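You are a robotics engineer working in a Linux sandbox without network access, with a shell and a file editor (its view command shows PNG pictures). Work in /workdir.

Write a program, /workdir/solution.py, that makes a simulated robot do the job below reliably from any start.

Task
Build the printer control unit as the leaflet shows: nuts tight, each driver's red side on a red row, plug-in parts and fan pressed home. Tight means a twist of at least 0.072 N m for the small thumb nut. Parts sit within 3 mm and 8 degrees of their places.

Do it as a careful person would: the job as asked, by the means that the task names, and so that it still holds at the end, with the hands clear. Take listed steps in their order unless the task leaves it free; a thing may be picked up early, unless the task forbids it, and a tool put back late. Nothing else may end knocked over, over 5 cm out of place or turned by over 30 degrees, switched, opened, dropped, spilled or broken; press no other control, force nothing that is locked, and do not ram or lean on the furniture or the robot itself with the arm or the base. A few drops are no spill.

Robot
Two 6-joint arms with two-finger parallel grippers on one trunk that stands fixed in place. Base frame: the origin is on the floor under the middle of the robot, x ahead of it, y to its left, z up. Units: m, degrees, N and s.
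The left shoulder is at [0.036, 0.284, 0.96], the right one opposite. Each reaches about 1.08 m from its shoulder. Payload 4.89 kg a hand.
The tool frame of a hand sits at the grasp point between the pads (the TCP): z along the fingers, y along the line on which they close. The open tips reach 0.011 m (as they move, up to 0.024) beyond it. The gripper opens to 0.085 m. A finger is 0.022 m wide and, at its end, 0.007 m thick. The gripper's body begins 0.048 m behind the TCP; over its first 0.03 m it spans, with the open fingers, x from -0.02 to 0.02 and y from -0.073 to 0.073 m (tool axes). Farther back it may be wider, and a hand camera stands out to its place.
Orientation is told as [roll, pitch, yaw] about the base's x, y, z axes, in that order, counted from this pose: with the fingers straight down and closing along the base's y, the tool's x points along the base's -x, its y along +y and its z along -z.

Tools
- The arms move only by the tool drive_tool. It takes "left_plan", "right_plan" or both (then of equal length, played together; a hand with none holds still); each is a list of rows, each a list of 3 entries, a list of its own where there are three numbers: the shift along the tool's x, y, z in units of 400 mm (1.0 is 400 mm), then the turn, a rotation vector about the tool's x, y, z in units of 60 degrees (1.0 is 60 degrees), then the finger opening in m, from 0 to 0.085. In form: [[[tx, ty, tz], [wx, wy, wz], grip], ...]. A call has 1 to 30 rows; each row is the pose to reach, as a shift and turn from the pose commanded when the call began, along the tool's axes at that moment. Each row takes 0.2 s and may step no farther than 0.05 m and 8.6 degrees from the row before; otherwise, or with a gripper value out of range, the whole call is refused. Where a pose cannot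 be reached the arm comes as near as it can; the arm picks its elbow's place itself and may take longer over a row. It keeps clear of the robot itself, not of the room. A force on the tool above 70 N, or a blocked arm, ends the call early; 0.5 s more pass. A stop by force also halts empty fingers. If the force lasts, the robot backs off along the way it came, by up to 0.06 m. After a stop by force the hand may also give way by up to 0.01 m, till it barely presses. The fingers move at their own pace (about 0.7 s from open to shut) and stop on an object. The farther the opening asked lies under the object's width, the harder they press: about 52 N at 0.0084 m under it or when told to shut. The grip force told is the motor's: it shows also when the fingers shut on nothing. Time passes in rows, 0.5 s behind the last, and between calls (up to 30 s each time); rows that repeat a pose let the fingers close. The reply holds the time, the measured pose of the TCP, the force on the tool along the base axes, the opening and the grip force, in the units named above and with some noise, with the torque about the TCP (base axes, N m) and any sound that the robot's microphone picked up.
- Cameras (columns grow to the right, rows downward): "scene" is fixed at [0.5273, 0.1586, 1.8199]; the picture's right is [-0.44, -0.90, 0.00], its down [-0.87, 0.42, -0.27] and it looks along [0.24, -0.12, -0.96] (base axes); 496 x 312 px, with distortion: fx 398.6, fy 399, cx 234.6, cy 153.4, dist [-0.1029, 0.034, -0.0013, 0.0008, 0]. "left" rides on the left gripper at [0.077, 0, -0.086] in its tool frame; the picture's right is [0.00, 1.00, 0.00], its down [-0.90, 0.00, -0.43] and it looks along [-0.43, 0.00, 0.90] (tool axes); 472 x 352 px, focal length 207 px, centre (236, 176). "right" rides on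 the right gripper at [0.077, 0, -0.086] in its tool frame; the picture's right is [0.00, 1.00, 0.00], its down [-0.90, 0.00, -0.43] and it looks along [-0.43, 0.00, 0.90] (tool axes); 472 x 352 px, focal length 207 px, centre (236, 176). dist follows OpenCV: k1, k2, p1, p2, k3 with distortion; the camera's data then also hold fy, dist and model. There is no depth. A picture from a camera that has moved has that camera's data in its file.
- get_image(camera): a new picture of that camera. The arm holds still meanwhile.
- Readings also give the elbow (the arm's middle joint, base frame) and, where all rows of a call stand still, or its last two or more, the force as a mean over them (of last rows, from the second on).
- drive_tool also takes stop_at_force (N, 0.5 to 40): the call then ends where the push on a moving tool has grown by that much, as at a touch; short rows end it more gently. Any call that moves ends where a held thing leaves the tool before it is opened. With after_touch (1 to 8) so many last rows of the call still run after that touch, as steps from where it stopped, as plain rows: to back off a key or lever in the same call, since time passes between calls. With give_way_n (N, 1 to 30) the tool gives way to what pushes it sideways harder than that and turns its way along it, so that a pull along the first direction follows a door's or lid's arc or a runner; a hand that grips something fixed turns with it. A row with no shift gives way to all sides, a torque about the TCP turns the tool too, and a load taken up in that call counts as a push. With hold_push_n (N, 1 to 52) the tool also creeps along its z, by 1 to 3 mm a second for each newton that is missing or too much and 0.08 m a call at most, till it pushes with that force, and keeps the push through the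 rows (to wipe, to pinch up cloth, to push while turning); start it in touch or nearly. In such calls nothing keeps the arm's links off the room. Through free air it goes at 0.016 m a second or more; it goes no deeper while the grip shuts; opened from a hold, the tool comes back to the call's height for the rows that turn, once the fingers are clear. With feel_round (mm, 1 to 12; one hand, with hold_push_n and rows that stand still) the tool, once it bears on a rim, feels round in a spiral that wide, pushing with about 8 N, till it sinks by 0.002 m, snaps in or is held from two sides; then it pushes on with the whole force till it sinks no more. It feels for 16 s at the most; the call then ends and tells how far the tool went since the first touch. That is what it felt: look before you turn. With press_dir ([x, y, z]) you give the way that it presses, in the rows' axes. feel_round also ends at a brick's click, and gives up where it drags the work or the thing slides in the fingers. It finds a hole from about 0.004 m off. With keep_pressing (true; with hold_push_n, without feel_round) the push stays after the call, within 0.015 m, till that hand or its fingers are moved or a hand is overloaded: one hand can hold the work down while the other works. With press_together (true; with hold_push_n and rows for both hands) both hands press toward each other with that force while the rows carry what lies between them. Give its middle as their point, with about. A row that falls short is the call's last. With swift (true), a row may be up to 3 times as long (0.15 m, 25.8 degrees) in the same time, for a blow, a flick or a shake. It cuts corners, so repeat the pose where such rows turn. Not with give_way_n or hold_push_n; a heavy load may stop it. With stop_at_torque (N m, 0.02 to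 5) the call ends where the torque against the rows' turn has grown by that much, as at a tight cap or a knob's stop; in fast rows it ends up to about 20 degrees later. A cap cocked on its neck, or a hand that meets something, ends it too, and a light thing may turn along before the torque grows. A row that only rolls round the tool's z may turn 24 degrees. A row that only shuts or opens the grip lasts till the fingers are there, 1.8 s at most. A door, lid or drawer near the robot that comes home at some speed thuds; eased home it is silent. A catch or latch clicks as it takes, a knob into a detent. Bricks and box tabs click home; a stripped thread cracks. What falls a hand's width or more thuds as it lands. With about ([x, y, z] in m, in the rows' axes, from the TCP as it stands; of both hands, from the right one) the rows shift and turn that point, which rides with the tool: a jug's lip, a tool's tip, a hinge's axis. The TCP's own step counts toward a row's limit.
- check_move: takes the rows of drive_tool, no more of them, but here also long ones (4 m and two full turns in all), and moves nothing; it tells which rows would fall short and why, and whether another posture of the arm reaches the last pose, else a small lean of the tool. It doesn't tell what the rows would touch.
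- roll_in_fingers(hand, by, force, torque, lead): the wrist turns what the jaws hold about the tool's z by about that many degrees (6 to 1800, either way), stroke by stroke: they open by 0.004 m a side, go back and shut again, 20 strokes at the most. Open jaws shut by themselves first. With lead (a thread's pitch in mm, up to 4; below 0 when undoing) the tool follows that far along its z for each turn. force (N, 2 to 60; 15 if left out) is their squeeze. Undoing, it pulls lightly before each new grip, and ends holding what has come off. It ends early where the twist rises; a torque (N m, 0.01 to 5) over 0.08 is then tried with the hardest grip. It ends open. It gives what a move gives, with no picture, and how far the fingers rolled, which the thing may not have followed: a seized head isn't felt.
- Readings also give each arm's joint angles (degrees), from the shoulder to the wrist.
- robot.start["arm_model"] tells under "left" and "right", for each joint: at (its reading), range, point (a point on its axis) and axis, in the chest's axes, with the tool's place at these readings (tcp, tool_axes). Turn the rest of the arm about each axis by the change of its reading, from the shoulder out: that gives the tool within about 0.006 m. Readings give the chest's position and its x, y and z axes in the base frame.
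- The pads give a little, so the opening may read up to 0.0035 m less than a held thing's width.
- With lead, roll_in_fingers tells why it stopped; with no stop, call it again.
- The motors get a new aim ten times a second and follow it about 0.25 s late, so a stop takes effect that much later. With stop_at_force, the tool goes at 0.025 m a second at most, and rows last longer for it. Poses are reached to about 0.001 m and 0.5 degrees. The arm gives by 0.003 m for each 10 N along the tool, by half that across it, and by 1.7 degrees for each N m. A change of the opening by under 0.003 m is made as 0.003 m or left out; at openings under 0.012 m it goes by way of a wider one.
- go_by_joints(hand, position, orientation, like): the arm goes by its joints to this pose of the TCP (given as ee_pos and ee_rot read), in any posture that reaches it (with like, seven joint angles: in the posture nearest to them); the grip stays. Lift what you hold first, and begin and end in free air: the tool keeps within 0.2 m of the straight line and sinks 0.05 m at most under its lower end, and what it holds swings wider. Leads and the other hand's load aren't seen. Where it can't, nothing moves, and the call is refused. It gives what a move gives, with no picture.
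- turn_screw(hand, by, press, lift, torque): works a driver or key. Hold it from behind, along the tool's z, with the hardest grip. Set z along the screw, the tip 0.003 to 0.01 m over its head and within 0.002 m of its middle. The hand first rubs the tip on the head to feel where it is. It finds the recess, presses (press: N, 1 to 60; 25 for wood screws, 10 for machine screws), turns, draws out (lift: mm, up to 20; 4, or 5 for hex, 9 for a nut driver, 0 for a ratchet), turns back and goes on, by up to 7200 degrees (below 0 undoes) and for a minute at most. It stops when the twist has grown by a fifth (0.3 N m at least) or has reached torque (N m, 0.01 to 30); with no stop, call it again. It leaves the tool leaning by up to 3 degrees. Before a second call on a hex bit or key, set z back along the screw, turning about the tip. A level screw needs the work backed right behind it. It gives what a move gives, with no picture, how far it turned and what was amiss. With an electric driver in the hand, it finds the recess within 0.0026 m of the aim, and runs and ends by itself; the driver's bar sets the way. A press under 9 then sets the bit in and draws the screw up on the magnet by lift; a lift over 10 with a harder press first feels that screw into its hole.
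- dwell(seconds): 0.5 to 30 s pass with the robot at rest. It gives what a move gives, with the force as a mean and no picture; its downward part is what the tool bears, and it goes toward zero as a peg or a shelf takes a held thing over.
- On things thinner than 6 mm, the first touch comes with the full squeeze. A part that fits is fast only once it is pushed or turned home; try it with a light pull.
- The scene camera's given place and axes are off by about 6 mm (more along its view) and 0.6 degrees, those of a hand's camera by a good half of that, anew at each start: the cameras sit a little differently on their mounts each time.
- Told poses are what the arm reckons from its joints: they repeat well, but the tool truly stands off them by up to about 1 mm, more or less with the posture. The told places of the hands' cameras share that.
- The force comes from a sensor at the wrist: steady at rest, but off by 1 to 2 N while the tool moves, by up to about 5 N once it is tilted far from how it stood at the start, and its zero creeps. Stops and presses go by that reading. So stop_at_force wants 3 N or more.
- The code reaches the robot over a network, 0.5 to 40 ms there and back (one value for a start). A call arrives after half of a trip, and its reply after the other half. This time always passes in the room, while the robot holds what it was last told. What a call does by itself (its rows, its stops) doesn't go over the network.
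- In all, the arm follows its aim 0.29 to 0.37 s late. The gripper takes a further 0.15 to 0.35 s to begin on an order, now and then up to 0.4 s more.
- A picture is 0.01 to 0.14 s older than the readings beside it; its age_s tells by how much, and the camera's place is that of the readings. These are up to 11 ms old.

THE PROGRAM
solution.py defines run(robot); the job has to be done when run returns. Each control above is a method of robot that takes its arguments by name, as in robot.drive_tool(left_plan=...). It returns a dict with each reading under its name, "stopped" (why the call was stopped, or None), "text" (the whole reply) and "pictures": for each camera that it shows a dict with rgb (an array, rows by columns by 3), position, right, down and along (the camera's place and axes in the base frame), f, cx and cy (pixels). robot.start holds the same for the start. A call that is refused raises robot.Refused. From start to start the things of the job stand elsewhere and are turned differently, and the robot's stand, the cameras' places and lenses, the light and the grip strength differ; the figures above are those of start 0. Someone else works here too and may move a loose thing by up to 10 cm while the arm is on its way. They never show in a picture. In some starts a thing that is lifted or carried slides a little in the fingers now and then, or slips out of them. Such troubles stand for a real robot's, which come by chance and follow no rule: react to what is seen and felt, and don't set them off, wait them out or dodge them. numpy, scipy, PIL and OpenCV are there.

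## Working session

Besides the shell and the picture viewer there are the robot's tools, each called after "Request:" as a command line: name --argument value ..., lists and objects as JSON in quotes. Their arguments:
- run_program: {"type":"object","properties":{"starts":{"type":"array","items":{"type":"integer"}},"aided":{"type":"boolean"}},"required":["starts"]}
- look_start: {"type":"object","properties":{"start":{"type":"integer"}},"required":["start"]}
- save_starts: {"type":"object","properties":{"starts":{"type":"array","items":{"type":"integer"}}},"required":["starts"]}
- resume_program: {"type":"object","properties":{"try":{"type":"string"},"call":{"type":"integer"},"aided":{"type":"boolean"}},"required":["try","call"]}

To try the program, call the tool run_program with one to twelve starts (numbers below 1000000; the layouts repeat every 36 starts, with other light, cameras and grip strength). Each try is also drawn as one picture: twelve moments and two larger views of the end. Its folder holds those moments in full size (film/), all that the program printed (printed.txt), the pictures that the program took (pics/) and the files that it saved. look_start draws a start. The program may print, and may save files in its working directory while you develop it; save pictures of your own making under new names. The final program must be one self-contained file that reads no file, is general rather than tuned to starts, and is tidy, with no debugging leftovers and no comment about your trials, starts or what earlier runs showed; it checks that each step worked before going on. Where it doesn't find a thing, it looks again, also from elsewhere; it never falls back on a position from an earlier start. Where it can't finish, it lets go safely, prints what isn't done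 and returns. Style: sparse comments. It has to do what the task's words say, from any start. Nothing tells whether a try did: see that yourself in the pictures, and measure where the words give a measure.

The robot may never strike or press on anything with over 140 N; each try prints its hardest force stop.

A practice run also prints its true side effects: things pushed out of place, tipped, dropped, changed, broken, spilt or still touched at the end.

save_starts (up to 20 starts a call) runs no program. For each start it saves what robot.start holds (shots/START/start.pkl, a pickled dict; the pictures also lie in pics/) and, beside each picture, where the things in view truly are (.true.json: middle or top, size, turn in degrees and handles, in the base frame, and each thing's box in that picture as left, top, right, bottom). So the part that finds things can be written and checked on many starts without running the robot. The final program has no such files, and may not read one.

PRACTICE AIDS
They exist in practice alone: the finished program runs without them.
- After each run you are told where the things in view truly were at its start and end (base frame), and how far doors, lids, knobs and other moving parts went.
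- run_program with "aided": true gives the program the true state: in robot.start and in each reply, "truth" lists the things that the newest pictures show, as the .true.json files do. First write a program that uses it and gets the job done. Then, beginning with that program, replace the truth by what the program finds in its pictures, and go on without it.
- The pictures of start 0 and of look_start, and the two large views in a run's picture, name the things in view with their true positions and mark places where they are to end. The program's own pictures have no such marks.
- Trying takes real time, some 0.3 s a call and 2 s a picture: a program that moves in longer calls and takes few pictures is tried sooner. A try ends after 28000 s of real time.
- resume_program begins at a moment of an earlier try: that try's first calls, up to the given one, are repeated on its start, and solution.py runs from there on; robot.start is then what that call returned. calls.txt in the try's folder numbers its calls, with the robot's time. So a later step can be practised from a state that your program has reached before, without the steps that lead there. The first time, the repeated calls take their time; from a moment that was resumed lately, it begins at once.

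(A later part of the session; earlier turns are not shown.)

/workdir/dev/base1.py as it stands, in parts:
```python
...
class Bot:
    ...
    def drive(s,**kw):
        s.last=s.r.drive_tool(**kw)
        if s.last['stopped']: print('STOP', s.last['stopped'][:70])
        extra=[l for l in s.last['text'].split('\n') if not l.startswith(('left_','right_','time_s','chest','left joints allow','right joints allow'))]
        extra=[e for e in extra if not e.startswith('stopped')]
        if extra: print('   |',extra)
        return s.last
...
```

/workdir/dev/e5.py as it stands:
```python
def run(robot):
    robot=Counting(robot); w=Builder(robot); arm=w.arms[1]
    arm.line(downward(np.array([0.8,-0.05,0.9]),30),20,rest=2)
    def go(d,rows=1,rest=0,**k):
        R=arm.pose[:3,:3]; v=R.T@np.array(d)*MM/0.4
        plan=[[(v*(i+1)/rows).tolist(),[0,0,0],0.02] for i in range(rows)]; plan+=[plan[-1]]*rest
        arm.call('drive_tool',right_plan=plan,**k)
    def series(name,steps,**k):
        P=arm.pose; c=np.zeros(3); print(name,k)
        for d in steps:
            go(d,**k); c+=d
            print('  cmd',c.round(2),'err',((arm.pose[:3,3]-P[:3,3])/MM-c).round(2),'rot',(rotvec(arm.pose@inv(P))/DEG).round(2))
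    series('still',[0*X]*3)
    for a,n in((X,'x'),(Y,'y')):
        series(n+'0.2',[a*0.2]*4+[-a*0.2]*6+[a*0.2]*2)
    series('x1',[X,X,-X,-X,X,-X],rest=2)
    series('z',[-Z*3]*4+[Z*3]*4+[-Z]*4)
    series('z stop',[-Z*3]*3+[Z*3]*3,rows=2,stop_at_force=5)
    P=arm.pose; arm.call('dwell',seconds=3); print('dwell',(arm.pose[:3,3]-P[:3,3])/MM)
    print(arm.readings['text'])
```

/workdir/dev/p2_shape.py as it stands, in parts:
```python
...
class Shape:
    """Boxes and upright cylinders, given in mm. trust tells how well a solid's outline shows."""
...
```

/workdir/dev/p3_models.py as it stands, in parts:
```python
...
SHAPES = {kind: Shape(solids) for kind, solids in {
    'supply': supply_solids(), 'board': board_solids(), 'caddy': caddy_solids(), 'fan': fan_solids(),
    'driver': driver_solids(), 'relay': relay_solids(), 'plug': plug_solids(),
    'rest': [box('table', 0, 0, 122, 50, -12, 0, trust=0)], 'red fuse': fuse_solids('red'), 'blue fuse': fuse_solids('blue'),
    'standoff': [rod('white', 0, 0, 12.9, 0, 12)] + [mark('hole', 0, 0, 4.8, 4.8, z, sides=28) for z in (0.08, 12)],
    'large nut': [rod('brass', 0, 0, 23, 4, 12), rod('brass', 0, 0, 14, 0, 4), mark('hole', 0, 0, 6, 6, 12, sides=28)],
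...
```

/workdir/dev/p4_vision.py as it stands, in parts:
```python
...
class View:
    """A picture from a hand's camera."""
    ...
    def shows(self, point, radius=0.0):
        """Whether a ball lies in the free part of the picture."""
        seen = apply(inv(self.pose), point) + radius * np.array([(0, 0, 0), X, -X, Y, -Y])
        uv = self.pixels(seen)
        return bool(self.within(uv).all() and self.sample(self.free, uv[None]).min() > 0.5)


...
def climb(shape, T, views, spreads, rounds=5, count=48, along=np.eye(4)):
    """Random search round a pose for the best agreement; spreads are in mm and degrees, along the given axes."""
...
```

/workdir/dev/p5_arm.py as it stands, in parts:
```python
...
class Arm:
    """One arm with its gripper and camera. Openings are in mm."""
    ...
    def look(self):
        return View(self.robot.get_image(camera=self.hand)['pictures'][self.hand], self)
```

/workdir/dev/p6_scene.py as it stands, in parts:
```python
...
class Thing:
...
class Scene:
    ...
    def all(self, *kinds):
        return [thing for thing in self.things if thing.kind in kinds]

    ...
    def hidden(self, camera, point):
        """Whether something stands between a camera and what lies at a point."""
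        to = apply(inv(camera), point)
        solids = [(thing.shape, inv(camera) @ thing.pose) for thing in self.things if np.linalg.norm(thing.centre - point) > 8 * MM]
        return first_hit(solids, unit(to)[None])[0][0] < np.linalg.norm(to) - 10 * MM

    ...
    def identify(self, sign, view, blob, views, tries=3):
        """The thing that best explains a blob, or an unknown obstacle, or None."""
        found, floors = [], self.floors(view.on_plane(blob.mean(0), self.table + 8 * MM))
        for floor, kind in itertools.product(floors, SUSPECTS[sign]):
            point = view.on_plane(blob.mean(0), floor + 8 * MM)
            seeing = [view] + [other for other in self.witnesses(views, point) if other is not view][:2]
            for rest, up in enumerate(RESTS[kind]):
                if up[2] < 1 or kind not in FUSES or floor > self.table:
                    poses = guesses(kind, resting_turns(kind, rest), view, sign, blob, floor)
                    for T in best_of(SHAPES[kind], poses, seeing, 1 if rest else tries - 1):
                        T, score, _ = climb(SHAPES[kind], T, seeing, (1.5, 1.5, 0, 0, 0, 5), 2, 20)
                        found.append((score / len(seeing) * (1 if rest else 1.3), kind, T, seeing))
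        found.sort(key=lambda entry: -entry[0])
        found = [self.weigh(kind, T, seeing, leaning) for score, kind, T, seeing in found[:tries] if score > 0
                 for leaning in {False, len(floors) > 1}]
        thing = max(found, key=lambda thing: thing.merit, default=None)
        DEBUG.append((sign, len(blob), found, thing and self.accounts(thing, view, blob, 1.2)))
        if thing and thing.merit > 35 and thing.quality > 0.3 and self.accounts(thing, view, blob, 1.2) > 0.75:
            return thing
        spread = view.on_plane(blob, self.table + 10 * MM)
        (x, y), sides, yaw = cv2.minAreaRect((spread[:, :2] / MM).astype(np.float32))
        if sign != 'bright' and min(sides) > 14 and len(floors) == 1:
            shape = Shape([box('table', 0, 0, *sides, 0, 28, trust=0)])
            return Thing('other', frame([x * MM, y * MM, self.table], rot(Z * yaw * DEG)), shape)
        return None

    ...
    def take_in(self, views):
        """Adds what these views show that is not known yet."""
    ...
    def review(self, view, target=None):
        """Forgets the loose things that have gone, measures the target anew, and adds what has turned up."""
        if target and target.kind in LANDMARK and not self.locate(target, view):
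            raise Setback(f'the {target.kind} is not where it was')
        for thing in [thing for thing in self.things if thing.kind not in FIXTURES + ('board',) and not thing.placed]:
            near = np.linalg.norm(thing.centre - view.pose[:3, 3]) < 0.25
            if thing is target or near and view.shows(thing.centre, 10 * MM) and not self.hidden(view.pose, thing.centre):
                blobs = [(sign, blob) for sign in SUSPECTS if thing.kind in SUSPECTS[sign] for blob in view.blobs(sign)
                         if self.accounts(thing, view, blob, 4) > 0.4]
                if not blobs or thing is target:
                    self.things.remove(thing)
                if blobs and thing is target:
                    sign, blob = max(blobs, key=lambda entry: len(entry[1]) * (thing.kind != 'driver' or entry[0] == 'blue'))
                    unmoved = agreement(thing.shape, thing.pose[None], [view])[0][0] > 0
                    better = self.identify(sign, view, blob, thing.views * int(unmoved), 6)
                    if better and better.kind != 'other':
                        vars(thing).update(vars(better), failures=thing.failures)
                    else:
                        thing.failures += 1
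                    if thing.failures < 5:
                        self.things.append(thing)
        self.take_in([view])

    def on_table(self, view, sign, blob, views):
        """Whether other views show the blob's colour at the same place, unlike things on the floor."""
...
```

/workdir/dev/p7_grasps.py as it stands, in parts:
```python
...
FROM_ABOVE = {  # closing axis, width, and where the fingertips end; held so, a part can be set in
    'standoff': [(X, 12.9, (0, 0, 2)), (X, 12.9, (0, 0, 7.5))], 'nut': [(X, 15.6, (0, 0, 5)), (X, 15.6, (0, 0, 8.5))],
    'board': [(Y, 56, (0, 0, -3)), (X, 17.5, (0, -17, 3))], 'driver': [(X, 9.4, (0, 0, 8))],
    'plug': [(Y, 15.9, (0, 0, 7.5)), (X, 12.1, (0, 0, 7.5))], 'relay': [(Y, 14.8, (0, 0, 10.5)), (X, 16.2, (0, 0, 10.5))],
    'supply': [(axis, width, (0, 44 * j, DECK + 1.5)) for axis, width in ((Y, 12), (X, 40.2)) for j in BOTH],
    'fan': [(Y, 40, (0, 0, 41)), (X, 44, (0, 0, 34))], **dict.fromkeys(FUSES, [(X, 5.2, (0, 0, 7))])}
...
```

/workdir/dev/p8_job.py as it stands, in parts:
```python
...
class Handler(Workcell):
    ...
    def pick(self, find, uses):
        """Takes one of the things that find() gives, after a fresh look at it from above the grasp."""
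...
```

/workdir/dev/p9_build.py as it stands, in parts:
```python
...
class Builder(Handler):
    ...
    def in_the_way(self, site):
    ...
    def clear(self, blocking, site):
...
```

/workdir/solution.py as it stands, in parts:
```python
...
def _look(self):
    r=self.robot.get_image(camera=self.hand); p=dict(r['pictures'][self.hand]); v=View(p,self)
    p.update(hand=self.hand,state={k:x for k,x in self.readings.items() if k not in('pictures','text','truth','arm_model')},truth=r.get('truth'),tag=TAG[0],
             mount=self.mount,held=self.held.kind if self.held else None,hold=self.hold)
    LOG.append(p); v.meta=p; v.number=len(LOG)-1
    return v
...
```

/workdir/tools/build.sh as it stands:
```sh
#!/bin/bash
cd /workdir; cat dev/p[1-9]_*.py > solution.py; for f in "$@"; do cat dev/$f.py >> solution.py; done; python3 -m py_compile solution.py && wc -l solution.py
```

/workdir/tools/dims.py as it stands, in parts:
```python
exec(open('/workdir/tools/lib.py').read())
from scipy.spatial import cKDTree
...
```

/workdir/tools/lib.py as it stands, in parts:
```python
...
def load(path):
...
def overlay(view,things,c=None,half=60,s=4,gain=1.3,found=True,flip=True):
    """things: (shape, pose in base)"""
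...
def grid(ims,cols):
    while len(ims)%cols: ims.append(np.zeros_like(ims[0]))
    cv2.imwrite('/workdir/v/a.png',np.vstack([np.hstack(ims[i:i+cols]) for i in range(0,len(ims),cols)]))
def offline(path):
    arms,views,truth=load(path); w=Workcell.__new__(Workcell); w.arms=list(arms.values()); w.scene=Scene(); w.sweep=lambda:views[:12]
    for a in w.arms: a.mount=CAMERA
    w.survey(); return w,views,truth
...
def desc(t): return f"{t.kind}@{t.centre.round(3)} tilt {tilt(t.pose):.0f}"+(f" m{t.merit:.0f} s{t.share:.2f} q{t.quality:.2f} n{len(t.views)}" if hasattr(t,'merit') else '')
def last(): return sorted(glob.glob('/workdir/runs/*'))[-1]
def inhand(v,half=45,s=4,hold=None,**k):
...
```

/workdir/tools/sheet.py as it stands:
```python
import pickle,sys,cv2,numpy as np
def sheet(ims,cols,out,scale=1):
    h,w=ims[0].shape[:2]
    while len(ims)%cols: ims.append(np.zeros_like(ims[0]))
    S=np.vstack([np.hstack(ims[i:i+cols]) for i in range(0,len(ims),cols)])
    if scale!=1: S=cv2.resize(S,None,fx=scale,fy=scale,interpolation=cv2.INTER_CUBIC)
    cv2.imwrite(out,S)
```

Request:
run_program --starts '[0,2,3,7]' --aided true

```text
start 0: the program ran to its end; ended at 105 s after 61 calls; force stops 0; side effects: none; picture: runs/012_start0/film.png
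truly, at the start (base frame, m): power supply middle [0.857, 0.002, 0.758], turned -92.0 degrees; printer mainboard middle [0.909, -0.286, 0.747], turned -98.0 degrees; nylon standoff middle [0.657, 0.149, 0.736], turned 104.0 degrees; nylon standoff middle [0.763, -0.062, 0.736], turned 57.0 degrees; nylon standoff middle [0.704, 0.369, 0.736], turned -164.0 degrees; small thumb nut middle [0.829, -0.179, 0.736], turned -139.0 degrees; small thumb nut middle [0.692, -0.389, 0.736], turned -155.0 degrees; small thumb nut middle [0.681, -0.074, 0.736], turned 68.0 degrees; small thumb nut middle [0.738, -0.351, 0.736], turned 165.0 degrees; stepper driver middle [0.769, 0.164, 0.737], turned 17.0 degrees; stepper driver middle [0.946, 0.193, 0.737], turned 2.0 degrees; stepper driver middle [0.89, -0.147, 0.737], turned 105.0 degrees; stepper driver middle [0.774, 0.337, 0.737], turned -6.0 degrees; red fuse middle [0.859, 0.165, 0.737], turned 103.0 degrees; blue fuse middle [0.781, 0.23, 0.732], turned 89.0 degrees; yellow relay middle [0.77, 0.275, 0.737], turned -99.0 degrees
truly, at the end (base frame, m): power supply middle [0.798, 0.001, 0.758], turned -92.0 degrees; printer mainboard middle [0.909, -0.286, 0.747], turned -98.0 degrees; nylon standoff middle [0.945, 0.027, 0.736], turned 78.0 degrees; nylon standoff middle [0.657, 0.149, 0.736], turned 104.0 degrees; nylon standoff middle [0.701, -0.148, 0.736], turned 57.0 degrees; nylon standoff middle [0.704, 0.369, 0.736], turned -164.0 degrees; small thumb nut middle [0.829, -0.179, 0.736], turned -139.0 degrees; small thumb nut middle [0.681, -0.074, 0.736], turned 68.0 degrees; stepper driver middle [0.769, 0.164, 0.737], turned 17.0 degrees; stepper driver middle [0.946, 0.193, 0.737], turned 2.0 degrees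; stepper driver middle [0.89, -0.147, 0.737], turned 105.0 degrees; stepper driver middle [0.774, 0.337, 0.737], turned -6.0 degrees; red fuse middle [0.859, 0.165, 0.737], turned 103.0 degrees; blue fuse middle [0.781, 0.23, 0.732], turned 89.0 degrees; yellow relay middle [0.77, 0.275, 0.737], turned -99.0 degrees; green terminal plug middle [0.812, 0.459, 0.736], turned 156.0 degrees
site [0.7965 0.0021 0.7301] ['fan', 'standoff']
descent standoff set lowest False touched False early -0.3 [0.1 0.2 0.8]
grip width 12.8 of 12.9
descent fan pass lowest False touched False early -0.2 [ 0.2 -0.2  0.8]
grip width 6.0 of 5.5
descent supply set lowest False touched False early -0.3 [-0.2 -0.2  0.3]
grip width 12.0 of 12.0
dragged [ 5.2 -1.   0.6] 12.0
Traceback (most recent call last):
  File "solution.py", line 1772, in run
    w.survey(); w.position_supply(); checkpoint(w,'placed')
                                     ~~~~~~~~~~^^^^^^^^^^^^
  File "solution.py", line 1757, in checkpoint
    pickle.dump(w,open(name+'.pkl','wb')); print('== checkpoint',name,'call',CALLS[0],'t',w.arms[0].readings['time_s'])
    ~~~~~~~~~~~^^^^^^^^^^^^^^^^^^^^^^^^^^
_pickle.PicklingError: Can't pickle <class '<run_path>.Builder'>: import of module '<run_path>' failed

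start 2: the program ran to its end; ended at 92 s after 50 calls; force stops 0; side effects: none; picture: runs/012_start2/film.png
truly, at the start (base frame, m): power supply middle [0.867, 0.002, 0.758], turned -90.0 degrees; printer mainboard middle [0.807, -0.275, 0.747], turned -77.0 degrees; nylon standoff middle [0.947, 0.13, 0.736], turned 87.0 degrees; nylon standoff middle [0.689, 0.316, 0.736], turned 1.0 degrees; nylon standoff middle [0.762, 0.126, 0.736], turned 41.0 degrees; nylon standoff middle [0.672, 0.252, 0.736], turned -17.0 degrees; small thumb nut middle [0.817, -0.144, 0.736], turned 144.0 degrees; small thumb nut middle [0.667, -0.266, 0.736], turned -122.0 degrees; small thumb nut middle [0.731, 0.174, 0.736], turned -80.0 degrees; small thumb nut middle [0.673, -0.192, 0.736], turned 112.0 degrees; stepper driver middle [0.743, 0.385, 0.737], turned -102.0 degrees; stepper driver middle [0.712, 0.011, 0.737], turned -94.0 degrees; stepper driver middle [0.841, 0.391, 0.737], turned -158.0 degrees; stepper driver middle [0.72, 0.225, 0.737], turned -89.0 degrees; red fuse middle [0.923, 0.23, 0.732], turned 88.0 degrees; blue fuse middle [0.668, 0.195, 0.732], turned 95.0 degrees
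truly, at the end (base frame, m): power supply middle [0.839, -0.01, 0.758], turned -90.0 degrees; printer mainboard middle [0.807, -0.275, 0.747], turned -77.0 degrees; nylon standoff middle [0.689, 0.316, 0.736], turned 1.0 degrees; small thumb nut middle [0.879, -0.195, 0.736], turned 145.0 degrees; small thumb nut middle [0.667, -0.266, 0.736], turned -122.0 degrees; small thumb nut middle [0.673, -0.192, 0.736], turned 112.0 degrees; stepper driver middle [0.743, 0.385, 0.737], turned -102.0 degrees; stepper driver middle [0.712, 0.011, 0.737], turned -94.0 degrees; stepper driver middle [0.841, 0.391, 0.737], turned -158.0 degrees; red fuse middle [0.923, 0.23, 0.732], turned 88.0 degrees; yellow relay middle [0.738, 0.339, 0.737], turned 27.0 degrees; green terminal plug middle [0.728, 0.27, 0.736], turned 79.0 degrees; green terminal plug middle [0.951, -0.044, 0.736], turned 66.0 degrees; orange fan bridge middle [0.724, -0.107, 0.752], turned 7.0 degrees; board rest middle [0.807, -0.275, 0.736], turned -77.0 degrees; grey parts caddy middle [0.865, 0.25, 0.737], turned -90.0 degrees
site [ 0.8377 -0.0135  0.7303] ['nut']
descent nut set lowest False touched False early 0.1 [ 0.2  0.5 -0.1]
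grip width 16.0 of 15.6
descent supply set lowest False touched False early -0.1 [-0.2 -0.3  0.5]
grip width 12.0 of 12.0
dragged [ 4.5  4.5 -0.1] 12.0
Traceback (most recent call last):
  File "solution.py", line 1772, in run
    w.survey(); w.position_supply(); checkpoint(w,'placed')
                                     ~~~~~~~~~~^^^^^^^^^^^^
  File "solution.py", line 1757, in checkpoint
    pickle.dump(w,open(name+'.pkl','wb')); print('== checkpoint',name,'call',CALLS[0],'t',w.arms[0].readings['time_s'])
    ~~~~~~~~~~~^^^^^^^^^^^^^^^^^^^^^^^^^^
_pickle.PicklingError: Can't pickle <class '<run_path>.Builder'>: import of module '<run_path>' failed

start 3: the program ran to its end; ended at 75 s after 42 calls; force stops 0; side effects: none; picture: runs/012_start3/film.png
truly, at the start (base frame, m): power supply middle [0.883, -0.022, 0.758], turned -88.0 degrees; printer mainboard middle [0.878, -0.257, 0.747], turned -62.0 degrees; nylon standoff middle [0.768, 0.221, 0.736], turned 90.0 degrees; nylon standoff middle [0.785, -0.062, 0.736], turned 40.0 degrees; nylon standoff middle [0.939, 0.13, 0.736], turned -81.0 degrees; nylon standoff middle [0.893, 0.442, 0.736], turned 146.0 degrees; small thumb nut middle [0.731, -0.212, 0.736], turned 114.0 degrees; small thumb nut middle [0.691, -0.208, 0.736], turned -88.0 degrees; small thumb nut middle [0.746, -0.309, 0.736], turned 141.0 degrees; small thumb nut middle [0.77, -0.26, 0.736], turned 49.0 degrees; stepper driver middle [0.845, 0.408, 0.737], turned 152.0 degrees; stepper driver middle [0.929, 0.356, 0.737], turned -160.0 degrees; stepper driver middle [0.717, 0.244, 0.737], turned 174.0 degrees; stepper driver middle [0.795, 0.186, 0.737], turned -162.0 degrees; red fuse middle [0.717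, 0.369, 0.732], turned 173.0 degrees; blue fuse middle [0.733, 0.171, 0.732], turned 167.0 degrees
truly, at the end (base frame, m): power supply middle [0.883, -0.022, 0.758], turned -88.0 degrees; printer mainboard middle [0.878, -0.257, 0.747], turned -62.0 degrees; nylon standoff middle [0.768, 0.221, 0.736], turned 90.0 degrees; nylon standoff middle [0.68, -0.064, 0.736], turned 38.0 degrees; nylon standoff middle [0.939, 0.13, 0.736], turned -81.0 degrees; nylon standoff middle [0.893, 0.442, 0.736], turned 146.0 degrees; small thumb nut middle [0.731, -0.212, 0.736], turned 114.0 degrees; small thumb nut middle [0.691, -0.208, 0.736], turned -88.0 degrees; small thumb nut middle [0.746, -0.309, 0.736], turned 141.0 degrees; small thumb nut middle [0.77, -0.26, 0.736], turned 49.0 degrees; stepper driver middle [0.845, 0.408, 0.737], turned 152.0 degrees; stepper driver middle [0.929, 0.356, 0.737], turned -160.0 degrees; stepper driver middle [0.717, 0.244, 0.737], turned 174.0 degrees; stepper driver middle [0.795, 0.186, 0.737], turned -162.0 degrees; red fuse middle [0.717, 0.369, 0.732], turned 173.0 degrees; blue fuse middle [0.733, 0.171, 0.732], turned 167.0 degrees
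site [ 0.7935 -0.0061  0.7298] ['fan', 'standoff']
descent standoff set lowest False touched False early -0.4 [-0.1  0.7 -0.2]
grip width 12.8 of 12.9
Traceback (most recent call last):
  File "solution.py", line 1772, in run
    w.survey(); w.position_supply(); checkpoint(w,'placed')
                ~~~~~~~~~~~~~~~~~^^
  File "solution.py", line 1632, in position_supply
    self.clear(blocking, site)
    ~~~~~~~~~~^^^^^^^^^^^^^^^^
  File "solution.py", line 1648, in clear
    arm, _ = self.pick(lambda: self.in_the_way(site), uses)
             ~~~~~~~~~^^^^^^^^^^^^^^^^^^^^^^^^^^^^^^^^^^^^^
  File "solution.py", line 1339, in pick
    plan = self.best_grasp(things, uses)
  File "solution.py", line 1308, in best_grasp
    for grasp in top_grasps(thing.kind) + side_grasps(thing.kind) + loose_grasps(thing):
                 ~~~~~~~~~~^^^^^^^^^^^^
  File "solution.py", line 1126, in top_grasps
    for rank, (closing, width, tip) in enumerate(FROM_ABOVE[kind]) for R in turns(kind) for lean in leans]
                                                 ~~~~~~~~~~^^^^^^
KeyError: 'other'

start 7: the program ran to its end; ended at 96 s after 52 calls; force stops 0; side effects: none; picture: runs/012_start7/film.png
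truly, at the start (base frame, m): power supply middle [0.888, 0.026, 0.758], turned -85.0 degrees; printer mainboard middle [0.851, -0.236, 0.747], turned -101.0 degrees; nylon standoff middle [0.74, 0.241, 0.736], turned 19.0 degrees; nylon standoff middle [0.675, 0.338, 0.736], turned 111.0 degrees; nylon standoff middle [0.675, 0.468, 0.736], turned -149.0 degrees; nylon standoff middle [0.754, 0.369, 0.736], turned 88.0 degrees; small thumb nut middle [0.754, -0.155, 0.736], turned 68.0 degrees; small thumb nut middle [0.673, -0.329, 0.736], turned -131.0 degrees; small thumb nut middle [0.671, -0.177, 0.736], turned -95.0 degrees; small thumb nut middle [0.817, -0.113, 0.736], turned 12.0 degrees; stepper driver middle [0.805, 0.444, 0.737], turned -19.0 degrees; stepper driver middle [0.934, 0.435, 0.737], turned -91.0 degrees; stepper driver middle [0.678, 0.149, 0.737], turned -60.0 degrees; stepper driver middle [0.777, 0.515, 0.737], turned 107.0 degrees; red fuse middle [0.711, 0.158, 0.732], turned 153.0 degrees; blue fuse middle [0.679, 0.39, 0.732], turned 160.0 degrees
truly, at the end (base frame, m): power supply middle [0.723, 0.011, 0.758], turned -85.0 degrees; printer mainboard middle [0.851, -0.236, 0.747], turned -101.0 degrees; nylon standoff middle [0.74, 0.241, 0.736], turned 19.0 degrees; nylon standoff middle [0.675, 0.468, 0.736], turned -149.0 degrees; small thumb nut middle [0.754, -0.155, 0.736], turned 68.0 degrees; small thumb nut middle [0.673, -0.329, 0.736], turned -131.0 degrees; small thumb nut middle [0.671, -0.177, 0.736], turned -95.0 degrees; small thumb nut middle [0.817, -0.113, 0.736], turned 12.0 degrees; stepper driver middle [0.805, 0.444, 0.737], turned -19.0 degrees; stepper driver middle [0.934, 0.435, 0.737], turned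 -91.0 degrees; stepper driver middle [0.678, 0.149, 0.737], turned -60.0 degrees; stepper driver middle [0.777, 0.515, 0.737], turned 107.0 degrees; red fuse middle [0.711, 0.158, 0.732], turned 153.0 degrees; blue fuse middle [0.679, 0.39, 0.732], turned 160.0 degrees; yellow relay middle [0.949, 0.187, 0.737], turned -40.0 degrees; green terminal plug middle [0.808, 0.309, 0.738], turned -179.0 degrees
site [0.7235 0.0105 0.73  ] ['fan']
descent fan pass lowest False touched False early -0.2 [-0.9  1.2  0.5]
grip width 6.1 of 5.5
descent supply set lowest False touched False early -0.3 [-0.5  0.4  0.2]
grip width 11.9 of 12.0
dragged [ 3.   1.9 -0.1] 11.9
Traceback (most recent call last):
  File "solution.py", line 1772, in run
    w.survey(); w.position_supply(); checkpoint(w,'placed')
                                     ~~~~~~~~~~^^^^^^^^^^^^
  File "solution.py", line 1757, in checkpoint
    pickle.dump(w,open(name+'.pkl','wb')); print('== checkpoint',name,'call',CALLS[0],'t',w.arms[0].readings['time_s'])
    ~~~~~~~~~~~^^^^^^^^^^^^^^^^^^^^^^^^^^
_pickle.PicklingError: Can't pickle <class '<run_path>.Builder'>: import of module '<run_path>' failed
```

```bash
cd /workdir; cat > dev/debug.py <<'EOF'
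# ==== development only
import pickle, time, traceback, base64
np.set_printoptions(precision=4,suppress=True,linewidth=200,legacy='1.25')
LOG=[]; TAG=['']; REPLIES=[]; VIEWS=[]
def _look(self):
    r=self.robot.get_image(camera=self.hand); p=dict(r['pictures'][self.hand]); v=View(p,self)
    p.update(hand=self.hand,state={k:x for k,x in self.readings.items() if k not in('pictures','text','truth','arm_model')},truth=r.get('truth'),tag=TAG[0],
             mount=self.mount,held=self.held.kind if self.held else None,hold=self.hold)
    LOG.append(p); v.meta=p; v.number=len(LOG)-1; VIEWS.append(v)
    return v
Arm.look=_look
def save():
    if not isinstance(ROBOT[0].r,Replay): pickle.dump(LOG,open('log.pkl','wb')); pickle.dump((ROBOT[0].start,REPLIES),open('replies.pkl','wb'))
CALLS=[0]; ROBOT=[None]
class Counting:
    def __init__(s,r): s.r=r; s.start=r.start; s.Refused=r.Refused; ROBOT[0]=s
    def __getattr__(s,k):
        f=getattr(s.r,k)
        def g(**kw):
            CALLS[0]+=1
            try: r=f(**kw)
            except s.Refused as e: REPLIES.append((k,kw,str(e))); raise
            REPLIES.append((k,kw,r))
            extra=[l for l in r['text'].split('\n') if l and not l.startswith(('left_','right_','time_s','chest','left joints allow','right joints allow','stopped'))] if k!='get_image' else []
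            if extra or (r.get('stopped') and 'stop_at_force' not in kw): print('   |',CALLS[0],k,r.get('stopped'),extra)
            return r
        return g
class End(BaseException): pass
class Replay:
    class Refused(Exception): pass
    def __init__(s,path,limit=None): s.start,s.replies=pickle.load(open(path+'/replies.pkl','rb')); s.n=0; s.limit=limit or len(s.replies)
    def __getattr__(s,k):
        def g(**kw):
            if s.n>=s.limit or s.replies[s.n][0]!=k: raise End(s.n,k)
            r=s.replies[s.n][2]; s.n+=1
            if isinstance(r,str): raise s.Refused(r)
            return r
        return g
def checkpoint(w,name):
    sc=w.scene
    d=dict(scene={k:v for k,v in vars(sc).items() if k!='things'},mounts=[a.mount for a in w.arms],
           things=[(t.kind,t.pose,t.shape.solids if t.kind=='other' else None,t.placed,t.quality) for t in sc.things],
           slots=[(s.done,sc.things.index(s.thing) if s.thing in sc.things else None) for s in w.slots])
    if not isinstance(ROBOT[0].r,Replay): open(f'cp_{name}.py','w').write(f'STATE={base64.b64encode(pickle.dumps(d))!r}\n')
    print('== checkpoint',name,'call',CALLS[0],'t',w.arms[0].readings['time_s'])
def restore(w):
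    d=pickle.loads(base64.b64decode(STATE)); sc=w.scene; vars(sc).update(d['scene'])
    for a,m in zip(w.arms,d['mounts']): a.mount=m
    for kind,pose,solids,placed,q in d['things']:
        t=Thing(kind,pose,solids and Shape(solids)); t.placed,t.quality=placed,q; sc.things.append(t)
    for s,(done,k) in zip(w.slots,d['slots']): s.done,s.thing=done,None if k is None else sc.things[k]
EOF
cat > tools/replay.py <<'EOF'
exec(open('/workdir/tools/lib.py').read())
exec(compile(open('/workdir/dev/debug.py').read(),'/workdir/dev/debug.py','exec'),globals())
def replay(path,main,limit=None):
    """runs main(w) on the logged replies; returns the builder as it stood at the end"""
    LOG.clear(); VIEWS.clear(); CALLS[0]=0
    w=Builder(Counting(Replay('/workdir/runs/'+path,limit)))
    try: main(w)
    except End as e: print('replay ended',e.args)
    except Exception: traceback.print_exc()
    return w
EOF
cat > /tmp/t16.py <<'EOF'
exec(open('/workdir/tools/lib.py').read())
w,views,truth=offline('/workdir/runs/012_start3/log.pkl'); sc=w.scene
print([desc(t) for t in sc.all('fan','other')])
ims=[]
for v in views[12:]:
    ims.append(overlay(v,[t.solid for t in sc.all('fan')],c=(236,176),half=(236,176),s=1,gain=1,found=False))
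    sc.review(v); print([desc(t) for t in sc.all('fan','other')])
grid(ims,2)
EOF
python3 /tmp/t16.py
```

```text
['other@[0.909 0.583 0.744] tilt 0', 'fan@[0.743 0.047 0.752] tilt 90 m2798 s0.89 q0.83 n3', 'other@[0.813 0.554 0.744] tilt 0', 'other@[0.811 0.649 0.744] tilt 0', 'other@[ 0.921 -0.444  0.744] tilt 0']
['other@[0.909 0.583 0.744] tilt 0', 'fan@[0.743 0.047 0.752] tilt 90 m2798 s0.89 q0.83 n3', 'other@[0.813 0.554 0.744] tilt 0', 'other@[0.811 0.649 0.744] tilt 0', 'other@[ 0.921 -0.444  0.744] tilt 0']
['other@[0.909 0.583 0.744] tilt 0', 'fan@[0.743 0.047 0.752] tilt 90 m2798 s0.89 q0.83 n3', 'other@[0.813 0.554 0.744] tilt 0', 'other@[0.811 0.649 0.744] tilt 0', 'other@[ 0.921 -0.444  0.744] tilt 0', 'other@[ 0.696 -0.005  0.744] tilt 0']
```

View /workdir/v/a.png

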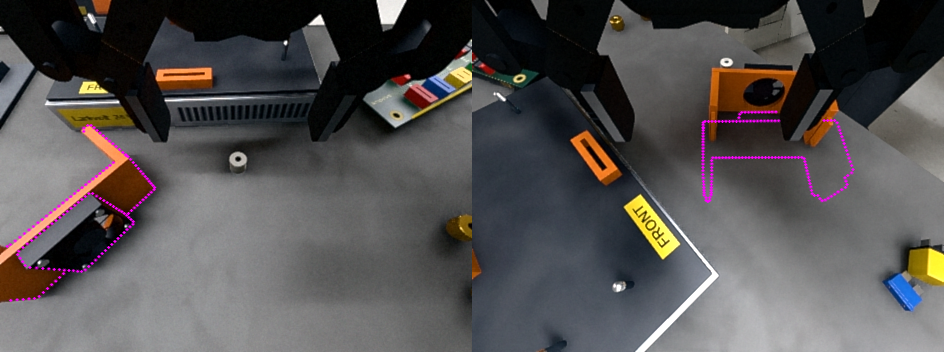

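```bash
cd /workdir; python3 - <<'EOF'
import re
p='dev/p6_scene.py'; s=open(p).read()
s=s.replace("""                        T, score, _ = climb(SHAPES[kind], T, seeing, (1.5, 1.5, 0, 0, 0, 5), 2, 20)
""","""                        search = ((12, 12, 0, 0, 0, 15), 6, 48) if kind == 'fan' else ((1.5, 1.5, 0, 0, 0, 5), 2, 20)
                        T, score, _ = climb(SHAPES[kind], T, seeing, *search)
""")
s=s.replace("""        self.take_in([view])

""","""        self.things = [thing for thing in self.things if thing.kind != 'other' or not view.shows(thing.centre, thing.shape.radius)
                       or np.linalg.norm(thing.centre - view.pose[:3, 3]) > 0.25 or self.hidden(view.pose, thing.centre + Z * 0.02)]
        self.take_in([view])

""")
s=s.replace("""                if not blobs or thing is target:
                    self.things.remove(thing)
""","""                if not blobs or thing is target:
                    self.things.remove(thing)
""")
open(p,'w').write(s)
p='dev/p9_build.py'; s=open(p).read()
s=s.replace("""        arm, _ = self.pick(lambda: self.in_the_way(site), uses)
""","""        arm, _ = self.pick(lambda: [thing for thing in self.in_the_way(site) if thing.kind in FROM_ABOVE], uses)
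""")
open(p,'w').write(s)
EOF
sed -i 's/sc.review(v); print/sc.review(v,sc.one("fan") if v is views[13] else None); print/' /tmp/t16.py; python3 /tmp/t16.py; tools/build.sh debug g3
```

```text
['other@[0.909 0.583 0.744] tilt 0', 'fan@[0.743 0.047 0.752] tilt 90 m2804 s0.89 q0.83 n3', 'other@[0.813 0.554 0.744] tilt 0', 'other@[0.811 0.649 0.744] tilt 0', 'other@[ 0.921 -0.444  0.744] tilt 0']
['other@[0.909 0.583 0.744] tilt 0', 'fan@[0.743 0.047 0.752] tilt 90 m2804 s0.89 q0.83 n3', 'other@[0.813 0.554 0.744] tilt 0', 'other@[0.811 0.649 0.744] tilt 0', 'other@[ 0.921 -0.444  0.744] tilt 0']
['other@[0.909 0.583 0.744] tilt 0', 'other@[0.813 0.554 0.744] tilt 0', 'other@[0.811 0.649 0.744] tilt 0', 'other@[ 0.921 -0.444  0.744] tilt 0', 'fan@[0.705 0.01  0.752] tilt 91 m1938 s0.63 q0.87 n1']
1800 solution.py
```

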